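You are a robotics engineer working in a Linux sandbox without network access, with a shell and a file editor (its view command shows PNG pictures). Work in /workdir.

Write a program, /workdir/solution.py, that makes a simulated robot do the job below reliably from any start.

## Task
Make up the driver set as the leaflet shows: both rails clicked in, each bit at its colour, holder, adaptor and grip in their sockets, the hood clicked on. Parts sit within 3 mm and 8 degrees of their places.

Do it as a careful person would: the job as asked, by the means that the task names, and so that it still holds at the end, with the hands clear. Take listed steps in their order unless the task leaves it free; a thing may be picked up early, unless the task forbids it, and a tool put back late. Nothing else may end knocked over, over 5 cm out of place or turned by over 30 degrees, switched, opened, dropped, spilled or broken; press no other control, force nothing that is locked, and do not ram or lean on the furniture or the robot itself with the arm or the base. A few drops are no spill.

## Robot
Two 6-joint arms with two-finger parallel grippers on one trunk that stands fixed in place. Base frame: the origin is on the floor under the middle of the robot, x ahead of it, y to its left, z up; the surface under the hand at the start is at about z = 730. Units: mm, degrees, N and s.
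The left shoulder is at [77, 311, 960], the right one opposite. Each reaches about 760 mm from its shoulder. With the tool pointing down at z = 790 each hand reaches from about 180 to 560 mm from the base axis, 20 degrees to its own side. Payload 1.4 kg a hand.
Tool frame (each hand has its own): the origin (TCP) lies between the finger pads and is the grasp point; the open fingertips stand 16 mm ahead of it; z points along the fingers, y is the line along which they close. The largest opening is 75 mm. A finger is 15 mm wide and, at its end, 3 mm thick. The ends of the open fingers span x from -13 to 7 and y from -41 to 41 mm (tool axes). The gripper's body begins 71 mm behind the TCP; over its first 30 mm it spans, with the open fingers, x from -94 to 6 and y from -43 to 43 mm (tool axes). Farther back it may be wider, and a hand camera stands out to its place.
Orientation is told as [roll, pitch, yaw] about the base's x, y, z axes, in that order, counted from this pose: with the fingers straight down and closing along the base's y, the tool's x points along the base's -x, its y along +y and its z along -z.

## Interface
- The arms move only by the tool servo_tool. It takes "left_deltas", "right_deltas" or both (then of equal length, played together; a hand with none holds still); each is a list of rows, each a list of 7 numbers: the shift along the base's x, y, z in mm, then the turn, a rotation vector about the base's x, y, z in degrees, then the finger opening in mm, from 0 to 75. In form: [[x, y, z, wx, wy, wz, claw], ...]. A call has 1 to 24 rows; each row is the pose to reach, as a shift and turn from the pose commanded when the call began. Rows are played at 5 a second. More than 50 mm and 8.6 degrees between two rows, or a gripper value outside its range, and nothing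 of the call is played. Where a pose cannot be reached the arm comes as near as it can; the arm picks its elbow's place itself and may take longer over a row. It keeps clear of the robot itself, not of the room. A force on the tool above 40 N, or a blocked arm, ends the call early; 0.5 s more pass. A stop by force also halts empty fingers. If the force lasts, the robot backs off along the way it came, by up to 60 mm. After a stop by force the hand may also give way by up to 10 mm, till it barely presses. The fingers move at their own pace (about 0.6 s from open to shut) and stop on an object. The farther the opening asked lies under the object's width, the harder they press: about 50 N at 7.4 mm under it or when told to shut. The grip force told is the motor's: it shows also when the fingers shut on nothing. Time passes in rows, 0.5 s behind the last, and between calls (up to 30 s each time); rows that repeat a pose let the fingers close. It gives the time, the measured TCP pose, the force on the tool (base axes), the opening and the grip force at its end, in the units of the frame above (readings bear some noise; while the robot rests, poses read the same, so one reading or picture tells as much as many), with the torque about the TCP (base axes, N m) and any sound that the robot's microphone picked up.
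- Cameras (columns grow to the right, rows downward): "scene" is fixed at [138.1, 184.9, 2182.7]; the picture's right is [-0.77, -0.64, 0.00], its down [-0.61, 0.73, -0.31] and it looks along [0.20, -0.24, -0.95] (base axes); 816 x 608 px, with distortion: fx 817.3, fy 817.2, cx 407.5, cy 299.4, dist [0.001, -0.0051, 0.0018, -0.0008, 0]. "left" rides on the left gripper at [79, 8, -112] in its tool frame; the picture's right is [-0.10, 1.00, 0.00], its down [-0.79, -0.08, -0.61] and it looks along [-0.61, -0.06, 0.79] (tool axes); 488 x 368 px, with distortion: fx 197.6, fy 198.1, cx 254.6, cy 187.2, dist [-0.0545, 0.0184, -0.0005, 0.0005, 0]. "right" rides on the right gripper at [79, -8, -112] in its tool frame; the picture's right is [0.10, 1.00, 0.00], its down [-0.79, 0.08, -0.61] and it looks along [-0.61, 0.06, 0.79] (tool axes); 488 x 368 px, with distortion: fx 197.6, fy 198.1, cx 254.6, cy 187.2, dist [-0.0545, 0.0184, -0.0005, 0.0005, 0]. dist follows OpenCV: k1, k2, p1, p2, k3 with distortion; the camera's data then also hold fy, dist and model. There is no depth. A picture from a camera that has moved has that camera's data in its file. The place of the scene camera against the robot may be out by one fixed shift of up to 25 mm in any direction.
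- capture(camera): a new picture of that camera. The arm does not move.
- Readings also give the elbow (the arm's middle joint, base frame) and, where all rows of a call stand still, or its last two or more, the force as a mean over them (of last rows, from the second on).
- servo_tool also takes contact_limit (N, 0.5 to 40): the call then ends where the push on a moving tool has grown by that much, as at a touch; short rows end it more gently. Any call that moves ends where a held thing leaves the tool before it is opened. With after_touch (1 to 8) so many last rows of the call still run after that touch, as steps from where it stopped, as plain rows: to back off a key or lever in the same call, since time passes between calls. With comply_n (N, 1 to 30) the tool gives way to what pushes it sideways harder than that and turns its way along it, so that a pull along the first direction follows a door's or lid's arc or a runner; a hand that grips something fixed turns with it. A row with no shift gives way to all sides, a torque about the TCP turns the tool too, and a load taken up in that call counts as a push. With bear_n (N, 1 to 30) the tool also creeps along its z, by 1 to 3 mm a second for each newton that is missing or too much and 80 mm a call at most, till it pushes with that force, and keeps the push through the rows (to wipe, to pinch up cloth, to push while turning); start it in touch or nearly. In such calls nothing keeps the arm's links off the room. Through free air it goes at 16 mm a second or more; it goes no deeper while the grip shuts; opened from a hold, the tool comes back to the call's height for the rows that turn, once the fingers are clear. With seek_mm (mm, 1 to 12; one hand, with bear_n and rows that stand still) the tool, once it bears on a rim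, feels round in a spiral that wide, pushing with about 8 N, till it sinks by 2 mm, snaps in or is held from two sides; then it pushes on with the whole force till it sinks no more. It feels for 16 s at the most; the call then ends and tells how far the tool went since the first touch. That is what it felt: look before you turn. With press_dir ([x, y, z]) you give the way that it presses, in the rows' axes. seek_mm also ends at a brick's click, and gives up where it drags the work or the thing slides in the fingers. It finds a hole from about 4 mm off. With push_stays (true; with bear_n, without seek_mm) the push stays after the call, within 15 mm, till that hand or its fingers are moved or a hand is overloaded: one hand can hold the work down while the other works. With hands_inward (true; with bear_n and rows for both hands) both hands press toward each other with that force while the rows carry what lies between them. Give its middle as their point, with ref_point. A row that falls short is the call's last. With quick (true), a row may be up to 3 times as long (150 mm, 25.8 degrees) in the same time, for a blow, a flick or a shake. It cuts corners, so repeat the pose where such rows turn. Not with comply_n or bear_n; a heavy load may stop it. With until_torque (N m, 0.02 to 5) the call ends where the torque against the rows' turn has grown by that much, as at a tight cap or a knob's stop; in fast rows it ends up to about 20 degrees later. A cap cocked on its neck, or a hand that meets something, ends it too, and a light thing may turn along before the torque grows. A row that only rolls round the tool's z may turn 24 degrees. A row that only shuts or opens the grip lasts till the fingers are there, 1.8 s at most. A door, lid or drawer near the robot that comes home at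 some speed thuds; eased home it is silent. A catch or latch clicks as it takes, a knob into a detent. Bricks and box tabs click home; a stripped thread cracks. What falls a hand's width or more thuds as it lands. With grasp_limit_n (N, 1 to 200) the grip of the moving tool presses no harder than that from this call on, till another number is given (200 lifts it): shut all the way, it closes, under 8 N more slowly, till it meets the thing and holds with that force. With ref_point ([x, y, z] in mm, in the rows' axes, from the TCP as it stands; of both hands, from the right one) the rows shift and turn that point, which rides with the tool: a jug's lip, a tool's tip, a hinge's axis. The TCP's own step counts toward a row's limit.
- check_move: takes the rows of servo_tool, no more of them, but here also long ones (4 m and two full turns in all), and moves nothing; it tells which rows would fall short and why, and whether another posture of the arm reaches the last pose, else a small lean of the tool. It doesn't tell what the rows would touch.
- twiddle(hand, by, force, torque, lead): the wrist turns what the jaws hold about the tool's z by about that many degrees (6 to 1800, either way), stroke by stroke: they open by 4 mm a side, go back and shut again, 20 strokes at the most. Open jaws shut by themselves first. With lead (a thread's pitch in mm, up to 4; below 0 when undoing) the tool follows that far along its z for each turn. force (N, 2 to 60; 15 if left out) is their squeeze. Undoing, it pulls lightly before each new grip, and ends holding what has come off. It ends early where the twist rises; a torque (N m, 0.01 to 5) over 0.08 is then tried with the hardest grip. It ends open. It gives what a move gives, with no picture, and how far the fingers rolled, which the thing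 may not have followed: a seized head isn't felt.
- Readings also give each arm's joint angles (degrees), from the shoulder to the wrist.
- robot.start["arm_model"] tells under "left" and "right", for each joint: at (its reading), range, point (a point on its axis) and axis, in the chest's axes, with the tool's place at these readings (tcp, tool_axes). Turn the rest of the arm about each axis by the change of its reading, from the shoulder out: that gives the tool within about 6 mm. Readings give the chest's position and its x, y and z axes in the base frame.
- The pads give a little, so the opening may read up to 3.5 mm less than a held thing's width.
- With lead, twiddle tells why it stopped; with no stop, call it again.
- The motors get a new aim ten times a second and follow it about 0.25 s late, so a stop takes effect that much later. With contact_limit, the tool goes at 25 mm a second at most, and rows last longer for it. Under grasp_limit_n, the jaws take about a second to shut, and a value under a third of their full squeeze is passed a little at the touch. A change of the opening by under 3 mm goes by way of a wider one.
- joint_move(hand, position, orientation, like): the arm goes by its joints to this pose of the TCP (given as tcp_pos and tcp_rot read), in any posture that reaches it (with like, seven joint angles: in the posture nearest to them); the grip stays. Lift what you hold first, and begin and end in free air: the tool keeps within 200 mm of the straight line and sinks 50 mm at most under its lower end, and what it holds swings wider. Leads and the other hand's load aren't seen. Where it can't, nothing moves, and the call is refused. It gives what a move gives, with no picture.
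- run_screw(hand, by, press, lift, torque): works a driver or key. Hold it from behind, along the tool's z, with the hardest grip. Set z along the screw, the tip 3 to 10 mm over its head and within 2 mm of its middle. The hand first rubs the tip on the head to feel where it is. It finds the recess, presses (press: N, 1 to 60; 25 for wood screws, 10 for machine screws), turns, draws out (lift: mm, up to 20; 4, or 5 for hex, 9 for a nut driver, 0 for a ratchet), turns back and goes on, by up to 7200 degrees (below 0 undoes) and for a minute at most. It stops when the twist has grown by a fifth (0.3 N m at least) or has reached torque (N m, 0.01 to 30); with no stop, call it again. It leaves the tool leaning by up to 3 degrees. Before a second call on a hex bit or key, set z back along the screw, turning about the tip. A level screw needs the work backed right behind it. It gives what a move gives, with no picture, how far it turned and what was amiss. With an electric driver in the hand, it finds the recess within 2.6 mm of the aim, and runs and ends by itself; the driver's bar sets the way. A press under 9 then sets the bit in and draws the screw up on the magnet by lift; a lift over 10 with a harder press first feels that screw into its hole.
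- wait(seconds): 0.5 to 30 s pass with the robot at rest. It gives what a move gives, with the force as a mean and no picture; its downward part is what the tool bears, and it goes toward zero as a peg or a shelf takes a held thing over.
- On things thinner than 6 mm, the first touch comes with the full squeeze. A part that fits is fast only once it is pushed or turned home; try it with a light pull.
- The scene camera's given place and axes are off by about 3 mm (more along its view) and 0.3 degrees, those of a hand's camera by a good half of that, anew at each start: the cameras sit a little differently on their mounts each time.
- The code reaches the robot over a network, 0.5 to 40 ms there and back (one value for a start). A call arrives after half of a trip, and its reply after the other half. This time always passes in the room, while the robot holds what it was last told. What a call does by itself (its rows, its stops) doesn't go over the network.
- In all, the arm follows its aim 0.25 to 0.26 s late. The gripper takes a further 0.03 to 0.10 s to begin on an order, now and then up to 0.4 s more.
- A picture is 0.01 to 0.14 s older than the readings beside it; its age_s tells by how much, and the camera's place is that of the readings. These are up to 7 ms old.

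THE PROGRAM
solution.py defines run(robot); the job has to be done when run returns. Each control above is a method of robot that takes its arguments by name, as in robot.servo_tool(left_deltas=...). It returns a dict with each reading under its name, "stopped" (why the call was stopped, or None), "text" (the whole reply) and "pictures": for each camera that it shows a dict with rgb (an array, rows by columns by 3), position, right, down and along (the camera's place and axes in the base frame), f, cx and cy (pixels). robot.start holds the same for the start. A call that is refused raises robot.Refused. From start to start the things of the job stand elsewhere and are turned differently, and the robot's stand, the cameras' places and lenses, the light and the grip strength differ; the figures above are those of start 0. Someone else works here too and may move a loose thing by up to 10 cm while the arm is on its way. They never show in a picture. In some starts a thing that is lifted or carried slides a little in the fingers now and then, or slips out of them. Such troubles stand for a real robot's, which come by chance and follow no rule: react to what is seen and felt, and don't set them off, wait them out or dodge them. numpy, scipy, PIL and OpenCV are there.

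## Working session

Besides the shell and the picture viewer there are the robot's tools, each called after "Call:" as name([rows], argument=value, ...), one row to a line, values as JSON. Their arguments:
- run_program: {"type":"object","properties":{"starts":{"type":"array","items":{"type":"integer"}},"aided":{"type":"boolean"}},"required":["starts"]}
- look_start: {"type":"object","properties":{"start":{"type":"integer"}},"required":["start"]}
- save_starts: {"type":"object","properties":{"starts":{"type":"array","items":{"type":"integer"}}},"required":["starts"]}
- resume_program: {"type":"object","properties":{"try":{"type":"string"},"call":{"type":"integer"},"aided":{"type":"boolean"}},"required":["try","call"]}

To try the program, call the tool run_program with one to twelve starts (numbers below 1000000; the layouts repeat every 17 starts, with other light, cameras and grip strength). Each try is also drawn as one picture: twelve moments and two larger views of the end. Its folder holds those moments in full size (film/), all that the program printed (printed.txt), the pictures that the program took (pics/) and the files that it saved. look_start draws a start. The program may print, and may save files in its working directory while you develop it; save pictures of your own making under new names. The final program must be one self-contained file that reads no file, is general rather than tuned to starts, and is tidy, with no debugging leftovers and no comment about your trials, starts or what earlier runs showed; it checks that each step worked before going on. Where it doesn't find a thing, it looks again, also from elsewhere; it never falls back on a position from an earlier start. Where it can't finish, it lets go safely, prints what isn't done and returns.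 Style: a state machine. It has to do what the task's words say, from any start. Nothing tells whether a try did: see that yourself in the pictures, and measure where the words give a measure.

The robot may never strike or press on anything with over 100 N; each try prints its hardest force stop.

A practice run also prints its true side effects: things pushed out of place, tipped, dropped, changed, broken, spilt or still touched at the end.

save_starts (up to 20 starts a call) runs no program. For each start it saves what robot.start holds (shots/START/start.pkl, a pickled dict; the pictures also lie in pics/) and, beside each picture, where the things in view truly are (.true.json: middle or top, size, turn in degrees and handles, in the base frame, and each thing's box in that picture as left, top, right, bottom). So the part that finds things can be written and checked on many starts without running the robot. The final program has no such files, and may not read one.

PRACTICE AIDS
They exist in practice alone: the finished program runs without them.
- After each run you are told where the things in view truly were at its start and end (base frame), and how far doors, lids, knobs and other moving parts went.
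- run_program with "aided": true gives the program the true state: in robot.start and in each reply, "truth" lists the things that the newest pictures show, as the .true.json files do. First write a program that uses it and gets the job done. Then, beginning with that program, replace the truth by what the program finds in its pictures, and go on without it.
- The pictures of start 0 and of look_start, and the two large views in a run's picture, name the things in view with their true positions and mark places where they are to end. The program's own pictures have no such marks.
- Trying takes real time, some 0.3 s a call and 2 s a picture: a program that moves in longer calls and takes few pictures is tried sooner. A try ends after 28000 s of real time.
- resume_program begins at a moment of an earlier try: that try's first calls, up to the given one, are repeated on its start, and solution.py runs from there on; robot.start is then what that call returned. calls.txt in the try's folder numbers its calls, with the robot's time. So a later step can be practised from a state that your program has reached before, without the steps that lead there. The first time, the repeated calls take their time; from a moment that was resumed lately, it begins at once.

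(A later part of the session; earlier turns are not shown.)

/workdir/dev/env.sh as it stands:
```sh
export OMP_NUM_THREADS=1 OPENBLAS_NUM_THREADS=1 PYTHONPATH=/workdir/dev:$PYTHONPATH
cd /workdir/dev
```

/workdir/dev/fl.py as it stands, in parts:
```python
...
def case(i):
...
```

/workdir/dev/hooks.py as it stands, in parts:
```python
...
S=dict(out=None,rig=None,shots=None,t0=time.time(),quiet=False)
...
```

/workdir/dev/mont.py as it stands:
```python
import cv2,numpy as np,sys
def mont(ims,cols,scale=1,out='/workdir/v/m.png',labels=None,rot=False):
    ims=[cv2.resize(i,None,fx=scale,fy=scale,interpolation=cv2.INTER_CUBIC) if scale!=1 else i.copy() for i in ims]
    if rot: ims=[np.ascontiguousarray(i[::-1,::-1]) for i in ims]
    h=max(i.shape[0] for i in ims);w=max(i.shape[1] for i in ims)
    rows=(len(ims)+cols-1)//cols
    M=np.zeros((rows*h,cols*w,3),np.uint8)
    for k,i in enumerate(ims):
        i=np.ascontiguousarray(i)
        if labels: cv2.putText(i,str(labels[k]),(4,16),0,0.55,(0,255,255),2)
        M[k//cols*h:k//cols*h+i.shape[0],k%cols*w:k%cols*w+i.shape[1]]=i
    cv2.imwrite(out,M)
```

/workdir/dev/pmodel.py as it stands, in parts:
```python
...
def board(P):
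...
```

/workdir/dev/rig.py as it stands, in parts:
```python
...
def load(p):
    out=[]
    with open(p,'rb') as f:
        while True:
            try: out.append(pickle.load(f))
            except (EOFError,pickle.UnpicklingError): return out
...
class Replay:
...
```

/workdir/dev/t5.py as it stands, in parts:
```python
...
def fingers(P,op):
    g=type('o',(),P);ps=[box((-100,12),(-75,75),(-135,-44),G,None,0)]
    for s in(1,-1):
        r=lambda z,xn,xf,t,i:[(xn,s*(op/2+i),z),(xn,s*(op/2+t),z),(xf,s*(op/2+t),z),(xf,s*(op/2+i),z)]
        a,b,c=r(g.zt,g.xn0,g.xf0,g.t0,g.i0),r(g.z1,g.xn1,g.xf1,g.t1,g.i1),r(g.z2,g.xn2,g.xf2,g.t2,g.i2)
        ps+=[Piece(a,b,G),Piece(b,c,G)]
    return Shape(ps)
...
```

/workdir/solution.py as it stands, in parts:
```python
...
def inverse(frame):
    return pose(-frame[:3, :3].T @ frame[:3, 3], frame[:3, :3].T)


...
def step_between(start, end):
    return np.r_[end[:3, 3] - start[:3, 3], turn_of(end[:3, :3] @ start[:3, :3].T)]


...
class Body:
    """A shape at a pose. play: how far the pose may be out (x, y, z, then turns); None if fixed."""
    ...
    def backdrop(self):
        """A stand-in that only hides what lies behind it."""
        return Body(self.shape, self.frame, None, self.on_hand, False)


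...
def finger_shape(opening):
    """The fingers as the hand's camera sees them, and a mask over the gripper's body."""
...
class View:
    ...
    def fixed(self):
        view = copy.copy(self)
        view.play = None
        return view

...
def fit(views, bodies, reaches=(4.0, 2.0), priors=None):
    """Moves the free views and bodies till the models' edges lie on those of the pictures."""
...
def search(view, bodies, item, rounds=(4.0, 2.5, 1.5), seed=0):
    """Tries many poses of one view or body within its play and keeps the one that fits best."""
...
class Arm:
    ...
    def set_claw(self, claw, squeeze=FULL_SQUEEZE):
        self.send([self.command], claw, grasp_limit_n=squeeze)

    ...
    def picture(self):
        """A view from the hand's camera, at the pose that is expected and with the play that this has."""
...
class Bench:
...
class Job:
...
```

```bash
. /workdir/dev/env.sh; sed -n 1,22p rig.py; cat > t86.py <<'E'
from lib import *
import hooks;hooks.S['quiet']=True
import rig
from rig import Replay,Halt
import solution as S
def head(path):
    out=[]
    with open(path,'rb') as f:
        try:
            while len(out)<24: out.append(pickle.load(f))
        except EOFError: pass
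    return out
rig.load=head
def both(self,arm):
    st=[(np.eye(4),np.array([1.8,1.5,1.8,.2,.2,.2]))]*2;m=[0,0]
    for claw in (20,75.):
        arm.set_claw(claw);view=arm.picture().fixed()
        for k in(0,1):
            frame,play=st[k];fingers=S.Body(S.finger_shape(arm.opening),frame,play,on_hand=True)
            bodies=[fingers,self.board.backdrop(),self.case.backdrop(),self.leaflet]
            if k: S.search(view,bodies,fingers)
            S.fit([view],bodies,(4.,2.,1.5),{fingers:frame});st[k]=fingers.frame,np.linalg.inv(fingers.spread);m[k]=fingers.match
    d=S.step_between(st[0][0],st[1][0])
    if np.abs(d).max()>.15 or abs(m[0]-m[1])>.03: print(run,arm.side,np.round(m,2),np.round(S.step_between(np.eye(4),st[1][0]),2),np.round(d,2),flush=True)
    N[0]+=1
    arm.mount,arm.mount_match=S.inverse(st[1][0])@arm.mount,m[1]
S.Bench.calibrate=both;N=[0]
for run in sorted(os.path.basename(os.path.dirname(p)) for p in glob.glob('/workdir/runs/0[23]*/calls.pkl')):
    try:
        r=Replay(run,20);hooks.S['rig']=r;S.Job(r).run()
    except Halt as e: pass
    except Exception as e: print(run,repr(e))
print(N)
E
timeout 570 python3 t86.py
```

```text
# development only: a robot wrapper that logs all calls, and one that plays them back
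import pickle,os,time
class Rig:
    def __init__(s,robot):
        s.robot=robot;s.start=robot.start;s.Refused=robot.Refused;s.last=dict(robot.start);s.f=open('calls.pkl','wb');s.n=0
        pickle.dump(('start',{},dict(robot.start)),s.f)
    def __getattr__(s,name):
        if name.startswith('__') or name=='replay': raise AttributeError(name)
        def call(**kw):
            s.n+=1;t0=time.time()
            try: o=getattr(s.robot,name)(**kw)
            except s.Refused as e:
                pickle.dump((name,kw,{'refused':str(e)}),s.f);s.f.flush();raise
            s.last=dict(o);s.last['real']=time.time()-t0;pickle.dump((name,kw,s.last),s.f);s.f.flush();return o
        return call
def load(p):
    out=[]
    with open(p,'rb') as f:
        while True:
            try: out.append(pickle.load(f))
            except (EOFError,pickle.UnpicklingError): return out
class Halt(BaseException): pass
```

```bash
. /workdir/dev/env.sh; sed -i "s#/workdir/runs/0\[23\]\*/calls.pkl#/workdir/runs/'+sys.argv[1]+'*/calls.pkl#" t86.py; (time timeout 500 python3 t86.py 038) 2>&1 & (timeout 500 python3 t86.py '03[57]') ; wait
```

```text
038_start137 right [0.29 0.86] [-2.98  2.22  0.81 -0.15  0.01  0.12] [-2.1   2.25 -1.51  0.23 -0.17 -0.29]
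[20]

real	2m26.496s
user	2m23.864s
sys	0m0.884s
[40]
```

```bash
cd /workdir; cat src/05_dev.py src/10_geom.py src/20_solid.py src/25_parts.py src/32_relief.py
```

```text
import sys; sys.path.insert(0, "/workdir/dev"); from hooks import log, shot, wrap, finish, halt, VAR  #D
"""Makes up the driver set: two rails, eight bits, holder, adaptor and grip, and the hood on top.

Solid models of the things are fitted to the hand cameras' pictures. That tells where the parts are, where the
hand truly is against the case, and how a part sits in the jaws. A planner picks hand and grasp, and puts a part
down to take it anew where one grasp does not lead to its seat. The job itself is the state machine at the end.
"""

import collections
import copy
import enum
import functools
import itertools

import cv2
import numpy as np
from scipy.linalg import block_diag
from scipy.optimize import linprog
from scipy.spatial.transform import Rotation
from scipy.stats import qmc

# ---------------------------------------------------------------------------------------------
# Geometry. Poses are 4 x 4 matrices; lengths are in mm and angles in degrees.
# ---------------------------------------------------------------------------------------------

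EX, EY, EZ = np.eye(3)
TOOL_DOWN = np.diag([-1.0, 1.0, -1.0])


def turn(vector):
    return cv2.Rodrigues(np.radians(np.asarray(vector, float)))[0]


def turn_of(matrix):
    return np.degrees(Rotation.from_matrix(matrix).as_rotvec())


def pose(place=(0, 0, 0), axes=None):
    out = np.eye(4)
    out[:3, 3] = place
    if axes is not None:
        out[:3, :3] = axes
    return out


def inverse(frame):
    return pose(-frame[:3, :3].T @ frame[:3, 3], frame[:3, :3].T)


def carry(frame, points):
    return np.asarray(points, float) @ frame[:3, :3].T + frame[:3, 3]


def carry_each(frames, points):
    """The points as each of many frames carries them."""
    return np.float32(points) @ np.float32(frames[:, :3, :3]).swapaxes(1, 2) + np.float32(frames[:, None, :3, 3])


def shifted(frames, shift):
    out = np.array(frames)
    out[..., :3, 3] += shift
    return out


def level_poses(places, headings):
    """Every heading at every place."""
    turns = np.array([pose(axes=turn(EZ * heading)) for heading in headings])
    return shifted(np.tile(turns, (len(places), 1, 1)), np.repeat(places, len(turns), axis=0))


def lattice(*ranges):
    return np.stack(np.meshgrid(*ranges, indexing="ij"), -1).reshape(-1, len(ranges)).astype(float)


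def nudged(frame, step):
    """The frame shifted by step[:3] and turned about its own origin by step[3:], in base axes."""
    return pose(frame[:3, 3] + step[:3], turn(step[3:]) @ frame[:3, :3])


def step_between(start, end):
    return np.r_[end[:3, 3] - start[:3, 3], turn_of(end[:3, :3] @ start[:3, :3].T)]


def length(vector):
    return float(np.linalg.norm(vector))


def unit(vector):
    return vector / np.maximum(np.linalg.norm(vector, axis=-1, keepdims=True), 1e-9)


def azimuth(vector):
    return float(np.degrees(np.arctan2(vector[1], vector[0])))


def angle_between(a, b):
    return float(np.degrees(np.arccos(np.clip(unit(a) @ unit(b), -1, 1))))


def tool_axes(heading, lean, roll=0.0):
    """A tool that leans forward along the heading and is then rolled about its fingers."""
    return turn(EZ * heading) @ turn(-EY * lean) @ turn(EZ * roll) @ TOOL_DOWN


# ---------------------------------------------------------------------------------------------
# Solid models: everything is made of convex pieces of one colour each.
# ---------------------------------------------------------------------------------------------

class Piece:
    """A convex solid between two rings of corners, with the colours that its faces show upward and sideways.
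    The edges of a piece of trust 0 are not used."""

    def __init__(self, low, high, colour, side=None, trust=1.0):
        low, high = np.asarray(low, float), np.asarray(high, float)
        count = len(low)
        self.corners = np.vstack([low, high])
        self.trust = trust
        here, ahead = np.arange(count), np.roll(np.arange(count), -1)
        walls = np.cross(high[ahead] - low, high - low[ahead])
        caps = [np.cross(ring - ring.mean(0), ring[ahead] - ring.mean(0)).sum(0) for ring in (low, high)]
        normals = unit(np.vstack([walls, caps]))
        centres = np.vstack([(low + high + low[ahead] + high[ahead]) / 4, low.mean(0), high.mean(0)])
        outward = np.sign(np.sum(normals * (centres - self.corners.mean(0)), axis=1))
        self.normals = normals * outward[:, None]
        self.offsets = np.sum(self.normals * centres, axis=1)
        self.colours = np.array([colour if side is None else side, colour], float)
        self.ends = np.vstack([np.c_[here, ahead], np.c_[here, ahead] + count, np.c_[ahead, ahead + count]])
        self.faces = np.vstack([np.c_[here, np.full(count, count)], np.c_[here, np.full(count, count + 1)],
                                np.c_[here, ahead]])
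        self.sharp = np.r_[np.ones(2 * count, bool), np.full(count, count < 9)]

    def samples(self):
        """Points well inside, the more the larger the piece looks."""
        low, high = self.corners.min(0), self.corners.max(0)
        rim = np.minimum(1.6, (high - low) / 2.1)
        points = low + rim + (high - low - 2 * rim) * qmc.Halton(3, scramble=False).random(120)[1:]
        inside = (points @ self.normals.T < self.offsets - 0.8 * np.abs(self.normals) @ rim).all(1)
        return points[inside][:int(min(np.prod(np.sort(high - low)[1:]) / 14, 40))]


def box(x, y, z, colour, side=None, trust=1.0):
    ring = np.array([(x[0], y[0]), (x[1], y[0]), (x[1], y[1]), (x[0], y[1])], float)
    return Piece(np.c_[ring, [z[0]] * 4], np.c_[ring, [z[1]] * 4], colour, side, trust)


def rod(width, z, colour, side=None, at=(0, 0), trust=1.0):
    """An upright cylinder, or a cone if two widths are given."""
    angles = np.arange(16) * np.pi / 8
    ring = np.c_[np.cos(angles), np.sin(angles)] * 0.5064
    low, high = (np.c_[ring * w + at, [h] * 16] for w, h in zip(np.broadcast_to(width, 2), z))
    return Piece(low, high, colour, side, trust)


def hexagon(flats, z, colour, side=None, at=(0, 0), trust=1.0, corner=0.0):
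    """An upright hexagonal prism with a corner in the given direction."""
    angles = np.radians(np.arange(6) * 60 + corner)
    ring = np.c_[np.cos(angles), np.sin(angles)] * flats / np.sqrt(3) + at
    return Piece(np.c_[ring, [z[0]] * 6], np.c_[ring, [z[1]] * 6], colour, side, trust)


def about(middle, size):
    return middle - size / 2, middle + size / 2


class Shape:
    """Pieces that move together. Clear ones take up room, but do not show."""

    def __init__(self, pieces, clear=()):
        self.pieces, self.bulk = pieces, pieces + list(clear)
        first_face = np.cumsum([0] + [len(p.normals) for p in pieces])
        self.first_corner = np.cumsum([0] + [len(p.corners) for p in pieces])[:-1]
        self.corners = np.vstack([p.corners for p in pieces])
        self.normals = np.vstack([p.normals for p in pieces])
        self.offsets = np.concatenate([p.offsets for p in pieces])
        self.ends = np.vstack([p.corners[p.ends] for p in pieces])
        self.faces = np.vstack([p.faces + first for p, first in zip(pieces, first_face)])
        self.sharp = np.concatenate([p.sharp for p in pieces])
        self.trust = np.concatenate([np.full(len(p.ends), p.trust) for p in pieces])

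    def edge_points(self, spacing):
        points = np.vstack([np.linspace(a, b, int(length(b - a) / spacing) + 2)
                            for piece in self.bulk for a, b in piece.corners[piece.ends]])
        return points[np.unique(np.floor(points / (0.75 * spacing)), axis=0, return_index=True)[1]]

    def cloud(self):
        """Points for finding out what the shape would run into."""
        return self.edge_points(8.0)

    def skin(self):
        """Closer points, for finding out how it would lie."""
        return self.edge_points(2.0)


class Body:
    """A shape at a pose. play: how far the pose may be out (x, y, z, then turns); None if fixed."""

    def __init__(self, shape, frame, play=None, on_hand=False, used=True):
        self.shape, self.frame, self.play, self.on_hand, self.used = shape, frame, play, on_hand, used
        self.seen = self.match = 0.0
        self.spread = None

    def backdrop(self):
        """A stand-in that only hides what lies behind it."""
        return Body(self.shape, self.frame, None, self.on_hand, False)


# ---------------------------------------------------------------------------------------------
# The things of the job. The board's and the case's origin is under the middle of the case, with
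# the colour patches toward +x; a part's origin is the middle of its foot.
# ---------------------------------------------------------------------------------------------

WOOD, BROWN, BROWN_SIDE = (175, 145, 95), (120, 85, 54), (70, 43, 21)
TEAL, TEAL_SIDE, DARK, STEEL, LABEL = (25, 41, 42), (15, 24, 22), (18, 17, 16), (42, 34, 26), (52, 72, 76)
UNKNOWN = (78, 100, 92)                     # taken for whatever no model covers: the table's colour
COLOURS = {"red": ((171, 38, 38), (110, 17, 12)), "orange": ((219, 110, 45), (142, 58, 14)),       # top, side
           "yellow": ((224, 188, 36), (158, 120, 14)), "green": ((45, 108, 45), (39, 86, 32)),
           "blue": ((34, 68, 135), (27, 46, 90)), "purple": ((83, 49, 115), (52, 27, 63)),
           "pink": ((215, 126, 143), (155, 80, 90)), "white": ((225, 222, 205), (180, 172, 150))}
BIT_PLACES = dict(zip(COLOURS, (80.0, 58.0, 36.0, 14.0, -14.0, -36.0, -58.0, -80.0)))
RACK_HOLES = [(x, y) for x in (-20, 40) for y in (180, 220, 260, 300)]
STAND_HOLES = [(-35, -180), (-35, -235)]
BOARD_X, BOARD_Y, BOARD_THICK = (-100, 180), (-400, 400), 10.0
PLATE, RAIL_X, SOCKET_X, LIP_X = 5.9, 7.0, -16.5, -5.0


def spot(width, height, at=(0, 0), trust=1.0):
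    """A round hole, as it looks from above."""
    return rod(width, (height, height + 0.05), DARK, None, at, trust)


def board_shape():
    pieces = [box(BOARD_X, BOARD_Y, (-BOARD_THICK, 0), WOOD, (120, 90, 50), 2.0),
              box(about(-87, 14), about(333.5, 107), (0, 0.05), (205, 200, 190)),
              box(about(-35, 28), about(-207.5, 105), (0, 13.9), BROWN, BROWN_SIDE)]
    pieces += [box(about(x, 28), about(240, 170), (0, 13.9), BROWN, BROWN_SIDE) for x in (-20, 40)]
    pieces += [spot(8.5, 13.9, at) for at in RACK_HOLES + STAND_HOLES]
    for a, b in itertools.product((1, -1), repeat=2):
        pieces += [box(sorted((a * 50, a * 25)), sorted((b * 113, b * 105)), (0, 3.2), BROWN, BROWN_SIDE),
                   box(sorted((a * 50, a * 42)), sorted((b * 113, b * 88)), (0, 3.2), BROWN, BROWN_SIDE)]
    return Shape(pieces)


def case_shape():
    pieces = [box(about(0, 82), about(0, 208), (0, PLATE), TEAL, TEAL_SIDE)]
    pieces += [box(about(34.1, 13.2), about(y, 17.3), (PLATE, PLATE + 0.05), COLOURS[name][0])
               for name, y in BIT_PLACES.items()]
    for y, top, side in ((60, (170, 170, 170), (35, 50, 52)), (0, (160, 135, 45), (35, 42, 20))):
        at = (SOCKET_X, y)
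        pieces += [rod(15, (PLATE, 17.9), side, None, at, 0), rod(15, (17.9, 18.9), top, side, at),
                   hexagon(7, (18.9, 18.95), DARK, None, at)]
    at, top, side = (SOCKET_X, -60.1), (190, 90, 55), (120, 50, 28)
    pieces += [rod(25.3, (PLATE, 15.5), top, side, at, 0.3), rod(25.3, (15.5, 17.5), top, side, at),
               rod(21.2, (17.5, 17.55), (95, 38, 20), None, at)]
    walls = [((-32, -30), (-97.5, 97.5), 12.1), ((20, 22), (-97.5, 97.5), 12.1), ((-32, 22), (95.5, 97.5), 12.1),
             ((-32, 22), (-97.5, -95.5), 12.1), ((-3.4, -1.4), (-93, 93), 11), ((15.4, 17.4), (-93, 93), 11)]
    pieces += [box(x, y, (PLATE, top), TEAL, (19, 36, 41), 0.3) for x, y, top in walls]
    return Shape(pieces)


def rail_shape():
    holes = [hexagon(8, (14, 14.05), (25, 25, 27), None, (x, 0), corner=30) for x in (-33, -11, 11, 33)]
    return Shape([box(about(0, 88), about(0, 16), (0, 14), (98, 101, 101), (56, 53, 48))] + holes)


def bit_shape(colours):
    return Shape([rod(6.9, (0, 23), (120, 118, 115), STEEL, trust=0.6), rod(11.9, (23, 37.7), *colours),
                  rod((6.6, 4.5), (37.7, 49.5), (75, 68, 58), trust=0.1)])


def held_bit_shape(colours):
    """Between the fingers its top is in shade and its shank mirrors the board."""
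    return Shape([rod(6.9, (0, 23), (88, 78, 62), trust=0.4), rod(11.9, (23, 37.7), (42, 38, 38), colours[1]),
                  rod((6.6, 4.5), (37.7, 49.5), DARK, trust=0.3)])


def holder_shape():
    """Its body mirrors what is around it; the shank and the hole in its top show best."""
    return Shape([rod(6.9, (0, 22), (120, 118, 115), (50, 38, 24)),
                  rod(12, (22, 53), (190, 190, 190), (127, 105, 73), trust=0.15),
                  rod(12, (53, 54), (225, 220, 205), (127, 105, 73), trust=0.4), spot(7.2, 54, trust=1.5)])


def adaptor_shape():
    return Shape([rod(7, (0, 21.7), (160, 130, 45), (98, 62, 12)),
                  rod(12.8, (21.7, 34.9), (160, 130, 45), (105, 69, 13)),
                  rod(7.2, (34.9, 45), (180, 155, 65), (103, 66, 11), trust=0.1)])


def grip_shape():
    orange = (125, 51, 23)
    return Shape([rod((17, 20.3), (0, 5), orange), rod(20.3, (5, 13), orange), rod(20.6, (13, 25), (18, 16, 15)),
                  rod(20.3, (25, 28), orange), rod((20.3, 14.5), (28, 37), orange),
                  rod(10.9, (37, 50), (150, 165, 185), (55, 60, 58)), spot(7, 50)])


def hood_shape():
    """The clear walls hardly show; its red rim and its label do."""
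    red, rim = (150, 70, 50), (0, 1.7)
    return Shape([box((-101, 101), (-29.7, -27.7), rim, red), box((-101, 101), (27.7, 29.7), rim, red),
                  box((-101, -99), (-29.7, 29.7), rim, red), box((99, 101), (-29.7, 29.7), rim, red),
                  box(about(0, 61), about(0, 16.4), (60.8, 60.9), LABEL)],
                 [box(about(x, 25), about(0, 58), (0, 60), DARK) for x in np.arange(-87.5, 88, 25)])


def leaflet_shape():
    """The sloping sheet; its origin is the middle of its lower edge."""
    sheet, stand = (Piece(*([(x, y, z) for x, z in ((0, 0), (148, 261), (149, 261), (back, 0))] for y in (-212, 212)),
                          (215, 210, 195)) for back in (1, 149))
    return Shape([sheet], [stand])


def finger_shape(opening):
    """The fingers as the hand's camera sees them, and a mask over the gripper's body."""
    grey = (52, 52, 54)
    pieces = [box((-100, 12), about(0, max(96, opening + 60)), (-135, -44), grey, None, 0)]
    for s in (1, -1):
        rings = [[(near, s * (opening / 2 + inner), z), (near, s * (opening / 2 + outer), z),
                  (far, s * (opening / 2 + outer), z), (far, s * (opening / 2 + inner), z)]
                 for z, near, far, inner, outer in ((14.1, 7.6, -4.3, -0.4, 2.5), (-12.2, 7.3, -28.3, 0.2, 7.3),
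                                                    (-44.5, 6.7, -60, 1.0, 21.3))]
        pieces += [Piece(rings[0], rings[1], grey), Piece(rings[1], rings[2], grey)]
    return Shape(pieces)


# ---------------------------------------------------------------------------------------------
# Free room: a map of heights, and the hand as a cloud of points.
# ---------------------------------------------------------------------------------------------

TIP, TIP_HALF, TIP_THICK = 16.2, 7.3, 3.5   # a fingertip: ahead of the TCP, half its width, its thickness
TRUNK = 200.0, 850.0                        # how far forward and how high the robot's stand is kept clear
MARGINS = ((1, 0.2), (3, 2.5), (9, 8.0), (20, 18.0))        # grades of clearance: sideways, upward


class Relief:
    """How high things stand around the board, as it is and widened by each grade of clearance."""

    def __init__(self, board, bodies):
        self.corner = np.r_[board.frame[:2, 3] - (400, 750), 0]
        self.height = np.full((850, 1500), board.frame[2, 3] - BOARD_THICK, np.float32)
        self.height[:max(int(TRUNK[0] - self.corner[0]), 0)] = TRUNK[1]
        for body in bodies:
            for piece in body.shape.bulk:
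                self.add(piece, shifted(body.frame, -self.corner))
        grown, done, self.grades = self.height, 0, []
        for sideways, upward in MARGINS:
            size = (2 * (sideways - done) + 1,) * 2
            grown = cv2.dilate(grown, cv2.getStructuringElement(cv2.MORPH_ELLIPSE if sideways < 10 else 0, size))
            self.grades.append(grown + np.float32(upward))
            done = sideways
        self.grades = np.array(self.grades)

    def add(self, piece, frame):
        corners = carry(frame, piece.corners)
        low = np.clip(np.floor(corners[:, :2].min(0)), 0, self.height.shape).astype(int)
        high = np.clip(np.ceil(corners[:, :2].max(0)) + 1, 0, self.height.shape).astype(int)
        if (high <= low).any():
            return
        covered = np.zeros(high - low, np.uint8)
        cv2.fillConvexPoly(covered, cv2.convexHull(np.int32((corners[:, 1::-1] - low[::-1]) * 8)), 1, cv2.LINE_8, 3)
        x, y = np.ogrid[low[0]:high[0], low[1]:high[1]]
        top = np.full(covered.shape, corners[:, 2].max())
        for normal, offset in zip(piece.normals @ frame[:3, :3].T, piece.offsets):
            if normal[2] > 0.3:
                top = np.minimum(top, (offset + normal @ frame[:3, 3] - normal[0] * x - normal[1] * y) / normal[2])
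        patch = self.height[low[0]:high[0], low[1]:high[1]]
        np.maximum(patch, top, out=patch, where=covered > 0, casting="unsafe")

    def cells(self, points):
        at = np.clip(points[..., :2] - np.float32(self.corner[:2] - 0.5), 0, np.float32(self.height.shape) - 1)
        return at[..., 0].astype(np.int32), at[..., 1].astype(np.int32)

    def under(self, points):
        return self.height[self.cells(points)]

    def touches(self, points, grade):
        """Which points lack the clearance of their grade."""
        return points[..., 2] < self.grades[(grade, *self.cells(points))]

    def laid(self, part, frame):
        """The pose in which a part comes to rest from this one, lowered and tipped."""
        points, centre = carry(frame, part.shape.skin), carry(frame, part.middle)
        points = points[points[:, 2] < min(centre[2], points[:, 2].min() + 12)]
        rise, to_x, to_y = linprog([1, 0, 0], -np.c_[np.ones(len(points)), points[:, :2] - centre[:2]],
                                   points[:, 2] - self.under(points), bounds=[(None, None), (-0.5, 0.5), (-0.5, 0.5)]).x
        return nudged(pose(centre), np.r_[0, 0, rise, np.degrees([to_y, -to_x, 0])]) @ pose(-centre) @ frame


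def hand_cloud():
    """Points on the shut hand, how each moves with the opening, and the grade of clearance it needs."""
    points, sides, grades = [], [], []
    depths = -44.5, -12.2, 0, 10, TIP
    fars, thicks = (-60, -28.3, -17, -8.5, -TIP_HALF), (21.3, 7.3, 5, 3.6, TIP_THICK)
    for side, z in itertools.product((1, -1), (TIP, 12, 7, 2, -4, -12, -22, -33, -44.5)):
        far, thick = np.interp(z, depths, fars), np.interp(z, depths, thicks)
        across = np.linspace(TIP_HALF, far, 4 if z > 0 else 5)
        ring = [(x, side * thick, z) for x in across] + [(x, 0, z) for x in across[[0, -1]]]
        points, sides, grades = points + ring, sides + [side / 2] * len(ring), grades + [int(z < -5)] * len(ring)
    body = [(x, y, z) for x, y, z in lattice(np.linspace(-94, 8, 6), np.linspace(-46, 46, 5), (-64, -100))
            if abs(y) > 40 or abs(x + 43) > 45]
    body += [(50 * np.cos(a) - 44, 50 * np.sin(a), z) for a, z in lattice(np.arange(8) * np.pi / 4, (-140, -190, -240))]
    body += [(79, 0, -112) + turn(-EY * 37.6) @ corner for corner in lattice((-17, 17), (-25, 0, 25), (-22, 3))]
    body += [(25, 0, -145), (55, 0, -135)]
    return (np.float32(points + body), np.float32(np.outer(sides + [0] * len(body), EY)),
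            np.array(grades + [2] * len(body)))


HAND, HAND_SPREAD, HAND_GRADES = hand_cloud()


def hand_at(tools, openings):
    """The hand's cloud at each of these poses and openings."""
    return carry_each(tools, HAND + np.float32(openings).reshape(-1, 1, 1) * HAND_SPREAD)


def upward(tool):
    """The way out of a grasp: as steep as can be in the plane of the pads."""
    return unit(EZ - tool[2, 1] * tool[:3, 1])


def opened(tools, gap):
    """Where a hand with sloping jaws has to be so that its lower finger stays put as they open."""
    return shifted(tools, gap * np.clip(tools[..., 2:3, 1] / 0.25, -1, 1) * tools[..., :3, 1])
```

```bash
cd /workdir; cat src/34_kinds.py src/70_plan.py
```

```text
# ---------------------------------------------------------------------------------------------
# The parts: how each kind can lie, be held and go into its place.
# ---------------------------------------------------------------------------------------------

# How a held part can have slid: how far down, across and swinging, and the handicap of that guess.
SHIFTED, SUNK, SWUNG = ((2, 2, 2), 0), ((6, 0.1, 0.1), 0), ((8, 0.2, 5), 0.02)


def jaws_at(point, axes, drop):
    """The tool's pose when its pads hold a point and their lowest corner is that far below it."""
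    x, _, z = -upward(pose(axes=axes)) @ axes
    pad = 4.4 * x
    return pose(point - axes @ (pad, 0, (TIP * z + TIP_HALF * abs(x) - drop - pad * x) / z), axes)


class Grasps:
    """Ways to hold a part: the tool's pose on it, the jaws' width, a cost, whether the part may be seated
    so, and whether this is one of the plain ways that are reckoned with for taking it anew."""

    def __init__(self, rows):
        self.rows = list(rows)
        self.tools, self.widths, self.costs, self.final, self.plain = (np.array(column) for column in zip(*self.rows))

    def only(self, chosen):
        return Grasps(itertools.compress(self.rows, chosen))


class Part(Body):
    """A loose thing. In the case its foot goes to seat, passing the rim of its place at the height entry."""

    def __init__(self, name, shape, seat, entry):
        super().__init__(shape, None)
        self.name, self.seat, self.entry = name, pose(seat, turn(-90 * EZ)), entry
        self.middle, self.span = np.array([0, 0, shape.cloud[:, 2].max() / 2]), np.ptp(shape.cloud[:, 0])
        self.found = self.seated = self.askew = self.keyed = self.racked = False
        self.anchor = self.rail = self.lead_in = self.lost_at = self.lead = None
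        self.misses, self.rivals, self.refuted, self.holes = [], [], [], []
        self.tries = self.searches = self.finds = self.strokes = 0
        self.free_shape = self.held_shape = self.outline = shape
        self.slides = [[SUNK]]
        self.sweeps = [(300, 7, 12)]        # how its edges are sought near its colours: poses, shift, turn

    @property
    def centre(self):
        return carry(self.frame, self.middle)

    def refuted_at(self, centre):
        """Whether the jaws have told that what stands there is something else."""
        return any(length(centre - place) < 8 for place in self.refuted)

    def set_held(self, held):
        self.on_hand, self.shape = held, self.held_shape if held else self.free_shape

    def held_by(self, tool, final):
        """The grasp that the jaws end in when they shut at this pose on the part."""
        frame = self.squared(inverse(tool))
        return inverse(frame), self.breadth(frame), 0.0, final, False


class Peg(Part):
    """A round part that is held at its waist. lead_in: how far a six-sided foot goes in at any turn."""

    def __init__(self, name, shape, seat, entry, width, waist, lead_in=None):
        super().__init__(name, shape, seat, entry)
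        self.width, self.waist, self.lead_in = width, waist, lead_in
        self.weights = np.array([1, 1, 0.25, 0.25, 0.25, 0.12 if lead_in else 0.02])
        self.lying, self.reverse = pose((-waist, 0, width / 2), turn(90 * EY)), pose((0, 0, 2 * waist), turn(180 * EX))
        self.rests = [(np.eye(4), [0]), (self.lying, range(0, 360, 10))]

    def resting_play(self, frame, shift, spin):
        return np.array([shift, shift, 0.1, 0.3, 0.3, 0.01 if frame[2, 2] > 0.9 else spin])

    def doubles(self, frame):
        """This resting pose and those that look much like it."""
        return [frame] if frame[2, 2] > 0.9 else [frame, frame @ self.reverse]

    def lie(self):
        """Where it is best taken hold of, and the way of its length."""
        return carry(self.frame, self.waist * EZ), self.frame[:3, 2]

    def breadth(self, frame):
        return self.width

    def seats(self):
        """Turns about its axis at which it may go in."""
        return level_poses([(0, 0, 0)], range(0, 360, 60 if self.keyed else 20))

    def stages(self):
        """Poses in which it can rest, each with a pose from which it comes to rest so when it is let go."""
        return [(np.eye(4), np.eye(4)), (self.lying, self.lying)]

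    def grasps(self):
        rows, radius = [], self.width / 2
        for heading, lean, drop in lattice(range(0, 360, 15), (-10, 0, 10, 20, 30, 40, 50), (9.5, 5.5)):
            tool = jaws_at((0, 0, self.waist), tool_axes(heading, lean), drop)
            rows.append((tool, self.width, 0.8 * (drop < 7), lean >= 0, drop > 7))
        for heading, lean, tilt, floor in lattice((0, 180), (-37, -33, -29, -25, -15, 0, 15, 25, 33, 38),
                                                  (0, 15, -15), (0.5, 2.8)):
            drop = (radius - floor - (radius + TIP_THICK) * abs(np.sin(np.radians(tilt)))) / np.cos(np.radians(tilt))
            if drop > 2.4:
                tool = jaws_at((0, 0, radius), turn(EX * tilt) @ tool_axes(heading, lean), drop)
                rows.append((inverse(self.lying) @ tool, self.width, 0.5 + max(5 - drop, 0), False, tilt == 0))
        return Grasps(rows)

    def squared(self, frame):
        """A pose in the hand, made such as the shut jaws leave it."""
        waist, axis = carry(frame, (0, 0, self.waist)), frame[:3, 2]
        axes = turn(np.degrees(np.cross(axis, unit(axis * (1, 0, 1))))) @ frame[:3, :3]
        return pose(waist * (1, 0, 1) - axes[:, 2] * self.waist, axes)


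class Block(Part):
    """A long box that is held across its width. floor: how far above its foot the fingers have to end."""

    def __init__(self, name, shape, seat, entry, size, floor, rolls=(0,)):
        super().__init__(name, shape, seat, entry)
        self.size, self.width, self.floor = size, size[1], floor
        self.weights = np.array([1, 0.8, 0.25, size[0] / 250, 0.3, size[0] / 140])
        self.rolls, self.faces = rolls, [self.rolled(roll) for roll in rolls]
        self.slides = [[SHIFTED, SUNK, SWUNG, ((8, 2.2, 7), 0.05)]]
        self.rests = [(face, np.arange(0, 360, 500 / size[0])) for face in self.faces[::2]]

    def rolled(self, angle):
        """Its pose on a floor when it is rolled about its length."""
        cos, sin = np.abs(turn(EX * angle)[1:, 1])
        axes = turn(EX * angle)
        return pose(EZ * (self.size[1] * sin + self.size[2] * cos) / 2 - axes @ self.middle, axes)

    def resting_play(self, frame, shift, spin):
        return np.array([shift, shift, 0.1, 0.1, 0.1, spin * 50 / self.size[0]])

    def doubles(self, frame):
        """This resting pose and those that look much like it."""
        frames = np.array([frame @ pose(self.middle, turn(EX * roll)) @ pose(-self.middle) for roll in self.rolls])
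        lows = carry_each(frames, self.shape.cloud)[..., 2].min(1)
        return shifted(frames, np.outer(lows[0] - lows, EZ))

    def lie(self):
        return self.centre, self.frame[:3, 0]

    def like_before(self, frame):
        """Of this pose and the same turned end for end, the one that is more like the last."""
        return frame if self.frame is None or frame[:3, 0] @ self.frame[:3, 0] > 0 else frame @ self.seats()[1]

    def breadth(self, frame):
        """How wide it is between the jaws at this pose in the hand."""
        return self.size[1 + int(abs(frame[1, 2]) > abs(frame[1, 1]))]

    def seats(self):
        return level_poses([(0, 0, 0)], (0, 180))

    def stages(self):
        return [(face, face) for face in self.faces]

    def grasps(self):
        rows, leans = [], (-12, 0, 10, 20, 28, 35) + (41,) * (self.size[2] < 30)
        for face in self.faces:
            upright = face is self.faces[0]
            wide, high = self.size[1:] if abs(face[2, 2]) > 0.5 else self.size[:0:-1]
            level = {self.floor: 0.0, max(high - 26, 3.0): 0.0} if upright else {3.0: 0.0, high - 6.0: 0.7}
            for tilt in (0, 8, -8, 15, -15, 21, -21, 26, -26, 29, -29, 32, -32, 35, -35, 38, -38):
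                cos, sin, side = np.cos(np.radians(tilt)), np.sin(np.radians(tilt)), np.copysign(0.5, tilt)
                ends = level if tilt == 0 else {max(high - (wide * abs(sin) + 11) / cos - 2, 0.4): 1.0}
                for (floor, cost), heading, lean, along in itertools.product(
                        ends.items(), (0, 180), leans, (0, 9, -9, 18, -18, 33, -33)):
                    near = np.array([along, -side * wide, floor + TIP_THICK * abs(sin)])
                    rise = high - near[2]
                    width, overlap = wide * cos + rise * abs(sin), rise * cos - wide * abs(sin)
                    if overlap > 1.0 and width < 69:
                        tipped = turn(EX * tilt)
                        point = near + tipped @ (0, side * width, 4)
                        tool = jaws_at(point, tipped @ tool_axes(heading, lean), 4)
                        final = upright and tilt == 0 and floor >= self.floor
                        risk = (along / 24) ** 2 + (wide * sin) ** 2 / 20 + 200 / overlap ** 3 + 5 * (abs(tilt) > 18)
                        rows.append((inverse(face) @ tool, width, cost + risk, final and abs(along) < 20,
                                     tilt == 0 and abs(along) in (0, 18 * final)))
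        return Grasps(rows)

    def squared(self, frame):
        """A pose in the hand, made such as the shut jaws leave it. Sloping jaws roll it about its lower edge."""
        across = frame[:3, 1 + int(abs(frame[1, 2]) > abs(frame[1, 1]))]
        roll = angle_between(across, EY * across[1])
        axes = turn(unit(np.cross(across, EY * across[1])) * roll) @ frame[:3, :3]
        corners = lattice([0], (-0.5, 0.5), (-0.5, 0.5)) * self.size * (roll > 6)
        pivot = max(corners, key=lambda corner: abs(frame[1, :3] @ corner) + 0.01 * frame[2, :3] @ corner)
        middle = carry(frame, self.middle + pivot) - axes @ pivot
        return pose(middle * (1, 0, 1) - axes @ self.middle, axes)


class Rail(Block):
    """It can lie on any long face. Only its holes tell which: clues are votes on the way that they face."""

    ROW = lattice(range(-33, 34, 11), [0], [14])            # its holes and the flats between them

    def __init__(self, y):
        super().__init__("rail", rail_shape(), (RAIL_X, y, PLATE), 5.1, (88, 16, 14), 7.7, (0, 180, 90, -90))
        self.clues, self.sweeps = [], [(1800, (34, 17), 14), (150, 3, 4)]
        self.slides = [[SHIFTED], [SUNK], [((8, 1.1, 7), 0.05)]]
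        self.outline = Shape(self.shape.pieces[:1])

    def votes(self, frames):
        ways, votes = np.reshape([way for way, _ in self.clues], (-1, 3)), [vote for _, vote in self.clues]
        agreement = np.array(frames)[:, :3, 2] @ ways.T
        return np.where(agreement > 0.4, agreement, 0) @ votes

    @property
    def unread(self):
        """Whether it is still open which way its holes face."""
        votes = self.votes(self.doubles(self.frame))
        return votes.max() <= 0 and np.count_nonzero(votes) < 2

    def turn_right(self, allowed=lambda frame: True):
        """Of the allowed poses that look alike, takes on the one that fits the clues best."""
        frames = list(filter(allowed, self.doubles(self.frame))) or [self.frame]
        self.frame = frames[self.votes(frames).clip(-1, 9).argmax()]

    def stages(self):
        """It can also be let go on an edge, to tip over."""
        tips = (0, 34), (0, -34), (90, 28), (-90, -28)
        return super().stages() + [(self.rolled(roll), self.rolled(roll + lean)) for roll, lean in tips]


def set_of_parts():
    """The parts in the leaflet's order."""
    parts = [Rail(47), Rail(-47)]
    for number, (name, colours) in enumerate(COLOURS.items()):
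        bit = Peg(name + " bit", bit_shape(colours), (RAIL_X, BIT_PLACES[name], 8), 12, 12, 31, 3)
        bit.rail, bit.held_shape, bit.holes, bit.racked = parts[number // 4], held_bit_shape(colours), RACK_HOLES, True
        parts.append(bit)
    holder = Peg("holder", holder_shape(), (SOCKET_X, 60, PLATE), 13, 12, 38, 2)
    adaptor = Peg("adaptor", adaptor_shape(), (SOCKET_X, 0, PLATE), 13, 13, 29, 2)
    holder.holes, holder.racked, adaptor.holes = STAND_HOLES, True, STAND_HOLES
    return parts + [holder, adaptor, Peg("grip", grip_shape(), (SOCKET_X, -60, PLATE), 11.6, 20, 26),
                    Block("hood", hood_shape(), (LIP_X, 0, PLATE), 6.2, (200, 58, 60), 34.0)]


# ---------------------------------------------------------------------------------------------
# Planning: which hand takes a part how, and where it is put down if it has to be taken anew.
# ---------------------------------------------------------------------------------------------

PICK_GAP, LEAVE_GAP = 6.5, 3.5              # how far each finger stands off a part
DETOUR, DEAD_END = 6.0, 200.0               # the cost of putting a part down, and of not getting on from there
DRAWING, HOOK = 5.0, 6.0                    # the cost of drawing a part nearer, and how deep fingers hook behind it
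NEAREST_FLOOR = 290.0                       # nothing is put down nearer to the robot than this

Way = collections.namedtuple("Way", "cost arm grasp release rest")     # rest is None if it ends in the seat


class Planner:
    """Plans for one part among the things as they stand now."""

    def __init__(self, bench, arms, part):
        self.bench, self.arms, self.part = bench, arms, part
        self.relief = bench.relief(without=part)

    def costs(self, arm, frames, grasps, gap):
        """How awkward it is to hold the part at each frame (rows) by each grasp (columns)."""
        tools = frames[:, None] @ grasps.tools
        out = np.full(tools.shape[:2], np.inf)
        rows, columns = np.nonzero(tools[..., 2, 2] < -0.35)
        tools = tools[rows, columns]
        room = arm.solve(tools)[1] if len(tools) else np.zeros(0)
        rows, columns, tools, room = (values[room > 0] for values in (rows, columns, tools, room))
        lean = np.degrees(np.arctan2(-tools[:, 2, 0], -tools[:, 2, 2]))
        cost = 5 * (1 - room / 42).clip(0) ** 2 + 8 * (1 - room / 13).clip(0) ** 2 + ((lean - 18) / 28) ** 2
        for some in np.array_split(np.arange(len(tools)), len(tools) // 3000 + 1):
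            points = hand_at(opened(tools[some], gap), np.minimum(grasps.widths[columns[some]] + 2 * gap, WIDE_OPEN))
            free = ~self.relief.touches(points, HAND_GRADES).any(1)
            some, near = some[free], self.relief.touches(points[free], HAND_GRADES + 1).sum(1)
            out[rows[some], columns[some]] = cost[some] + 0.5 * np.sqrt(near)
        return out

    def seat_costs(self, arm, grasps):
        """The seats (rows) by each grasp. A foot whose turn is not known needs room to be twisted."""
        seats = self.bench.seat_of(self.part) @ self.part.seats()
        out = np.full((len(seats), len(grasps.rows)), np.inf)
        if grasps.final.any():
            out[:, grasps.final] = self.costs(arm, seats, grasps.only(grasps.final), LEAVE_GAP)
        if self.part.lead_in and not self.part.keyed:
            out = 0.6 * out + 0.4 * np.maximum(np.roll(out, 1, 0), np.roll(out, -1, 0))
        return out

    def floors(self, rest):
        """Level poses on open ground at which the part has room to rest like this."""
        outline = carry(rest, self.part.shape.cloud)[:, :2]
        low, high = outline.min(0) - 8, outline.max(0) + 8
        spots = lattice(range(-170, 171, 34), range(-340, 341, 40), [0])
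        spots[spots[:, 0] < BOARD_X[0], 2] = -BOARD_THICK
        frames = self.bench.board.frame @ level_poses(spots, range(0, 360, 30))
        patch = lattice(*(np.linspace(a, b, int((b - a) / 5) + 2) for a, b in zip(low, high)), [0])
        rise = self.relief.under(carry_each(frames, patch)) - frames[:, 2:3, 3]
        frames = frames[(np.abs(rise) < 1).all(1) & (frames[:, 0, 3] > NEAREST_FLOOR)]
        central = self.bench.on_board(0, 0) * (0.8, 0.5, 1)
        return frames[np.argsort(np.linalg.norm(frames[:, :3, 3] - central, axis=1), kind="stable")[:420]]

    def detours(self, firsts, stages, regrasps):
        """Poses to let the part go at, how it rests then, and for each arm's grasps the cost of all that follows."""
        floors = [self.floors(rest) for rest, _ in stages]
        rests, releases = (np.concatenate([floor @ stage[k] for floor, stage in zip(floors, stages)]) for k in (0, 1))
        releases = shifted(releases, EZ)
        extra = DETOUR + 4 * np.abs(rests - releases)[:, :3, :3].max((1, 2))
        plain = self.part.grasps.only(self.part.grasps.plain)
        takes = {arm: self.costs(arm, rests, plain, PICK_GAP) + plain.costs for arm in self.arms}
        puts = {arm: self.costs(arm, releases, plain, LEAVE_GAP) for arm in self.arms if regrasps > 1}
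        ahead = {arm: self.seat_costs(arm, plain).min(0) for arm in self.arms}
        for _ in range(regrasps):
            left = extra + np.min([(takes[arm] + ahead[arm]).min(1, initial=DEAD_END) for arm in self.arms], axis=0)
            ahead = {arm: np.minimum(ahead[arm], (puts[arm] + left[:, None]).min(0)) for arm in puts}
        return releases, rests, {arm: self.costs(arm, releases, grasps, LEAVE_GAP) + left[:, None]
                                 for arm, grasps in firsts.items()}

    def best_way(self, firsts, spent, stages):
        """The cheapest way into the seat that begins with one of these grasps."""
        best, level = None, [stage for stage in stages if stage[0][2, 2] > 0.9] or stages
        for regrasps, good_enough in ((0, DETOUR + 5), (1, 2 * DETOUR + 14), (3, 0)):
            if regrasps:
                releases, rests, tables = self.detours(firsts, level if regrasps == 1 else stages, regrasps)
            else:
                releases = self.bench.seat_of(self.part) @ self.part.seats()
                rests, tables = [None] * len(releases), {arm: self.seat_costs(arm, firsts[arm]) for arm in firsts}
            for arm, table in tables.items():
                total = table + spent[arm]
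                if total.min(initial=np.inf) < (best.cost if best else np.inf):
                    row, column = np.unravel_index(total.argmin(), total.shape)
                    best = Way(total.min(), arm, column, releases[row], rests[row])
            if best and best.cost < good_enough:
                break
        return best

    def pick(self):
        """The arm and the grasp with which to take the part from where it rests, if there are any."""
        grasps, choices, firsts, spent = self.part.grasps, {}, {}, {}
        for arm in self.arms:
            cost = self.costs(arm, self.part.frame[None], grasps, PICK_GAP)[0] + grasps.costs + arm.parked * 0.7
            for side, tool in self.part.misses:
                cost += 3 * (side == arm.side) * (np.abs(grasps.tools - tool)[:, :3, :3].max((1, 2)) < 0.25)
            chosen = np.isfinite(cost) & (np.argsort(np.argsort(cost)) < 200)
            if chosen.any():
                choices[arm], spent[arm] = grasps.only(chosen).rows, cost[chosen]
                firsts[arm] = Grasps(self.part.held_by(row[0], row[3]) for row in choices[arm])
        way = self.best_way(firsts, spent, self.part.stages()) if firsts else None
        self.way = way  #D
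        return way and (way.arm, choices[way.arm][way.grasp])

    def pick_costs(self, frames):
        """How awkward it is at best to take the part from each of these poses."""
        grasps = self.part.grasps
        return np.min([(self.costs(arm, frames, grasps, PICK_GAP) + grasps.costs).min(1) for arm in self.arms], axis=0)

    def stroke(self):
        """How shut fingers, hooked behind a lying part, draw it to where it is far easier to take:
        the arm, its pose on the part and the shift."""
        part, best = self.part, None
        hold, along = part.lie()
        if part.askew or abs(along[2]) > 0.5:
            return None
        bar = self.pick_costs(part.frame[None])[0] + 2 * len(part.misses) - DRAWING * (1 + part.strokes)
        skin, across = carry(part.frame, part.shape.skin), unit(np.cross(along, EZ))
        away = across * np.sign(across[0])
        edge = np.r_[hold[:2], skin[:, 2].max()] + away * ((skin - hold) @ away).max()

        def is_free(shift):
            under = self.relief.under(np.vstack([part.centre, skin]) + np.linspace(0, shift, 40)[:, None])
            return np.abs(np.r_[under[:, 0], under.max()] - skin[:, 2].min()).max() < 2

        shifts = np.array(list(filter(is_free, -np.outer((10, 16, 25, 45, 70, 95, 120), away))) if bar > 2 else [])
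        if not len(shifts):
            return None
        paths = shifted(np.tile(part.frame, (5, len(shifts), 1, 1)), np.linspace(0 * shifts, shifts, 5))
        ahead = self.pick_costs(paths[-1]) + np.linalg.norm(shifts, axis=1) / 70
        for arm, lean, roll in itertools.product(self.arms, range(46, 63, 4), (90, -90)):
            axes, tip = tool_axes(azimuth(away), lean, roll), edge + away * (HOOK * np.tan(np.radians(lean)) + 3)
            tool = pose(tip - HOOK * EZ - axes @ (0, -np.sign(axes[2, 1]) * TIP_THICK, TIP), axes)
            touch = Grasps([(inverse(part.frame) @ tool, 0.0, 0.0, False, False)])
            on_the_way = self.costs(arm, np.concatenate(paths), touch, 0.0).reshape(5, -1).max(0)
            total = ahead + 0.3 * on_the_way + (lean / 45) ** 2
            if total.min() < bar:
                bar, best = total.min(), (arm, touch.tools[0], shifts[total.argmin()])
        return best

    def delivery(self, arm, final):
        """Where to take the part that this arm holds. If all else fails, it is laid down as it hangs."""
        part, hanging = self.part, pose(axes=(arm.true @ self.part.frame)[:3, :3])
        firsts = {arm: Grasps([(inverse(part.frame), part.breadth(part.frame), 0.0, final, False)])}
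        hand = hand_at(hanging @ firsts[arm].tools, [arm.opening + 2 * LEAVE_GAP])[0] - 4 * EZ
        hanging[2, 3] = -np.vstack([hand, carry(hanging, part.shape.cloud)])[:, 2].min()
        return (self.best_way(firsts, {arm: 0.0}, part.stages())
                or self.best_way(firsts, {arm: 0.0}, [(hanging, hanging)]))

    def twists(self, arm):
        """Steps by which the held part can be twisted in its hole: first the way with more room, then back."""
        frame, angles = arm.true @ self.part.frame, np.arange(8, 57, 8)
        grasp = Grasps([(inverse(self.part.frame), self.part.width, 0.0, True, False)])
        rooms = []
        for sense in (1, -1):
            frames = frame @ level_poses([(0, 0, 0)], sense * angles)
            rooms.append((int(np.cumprod(np.isfinite(self.costs(arm, frames, grasp, 0.0)[:, 0])).sum()), sense))
        (less, _), (more, sense) = sorted(rooms)
        return [8 * sense] * more + [-8 * sense] * (more + min(less, 7 - more))
```

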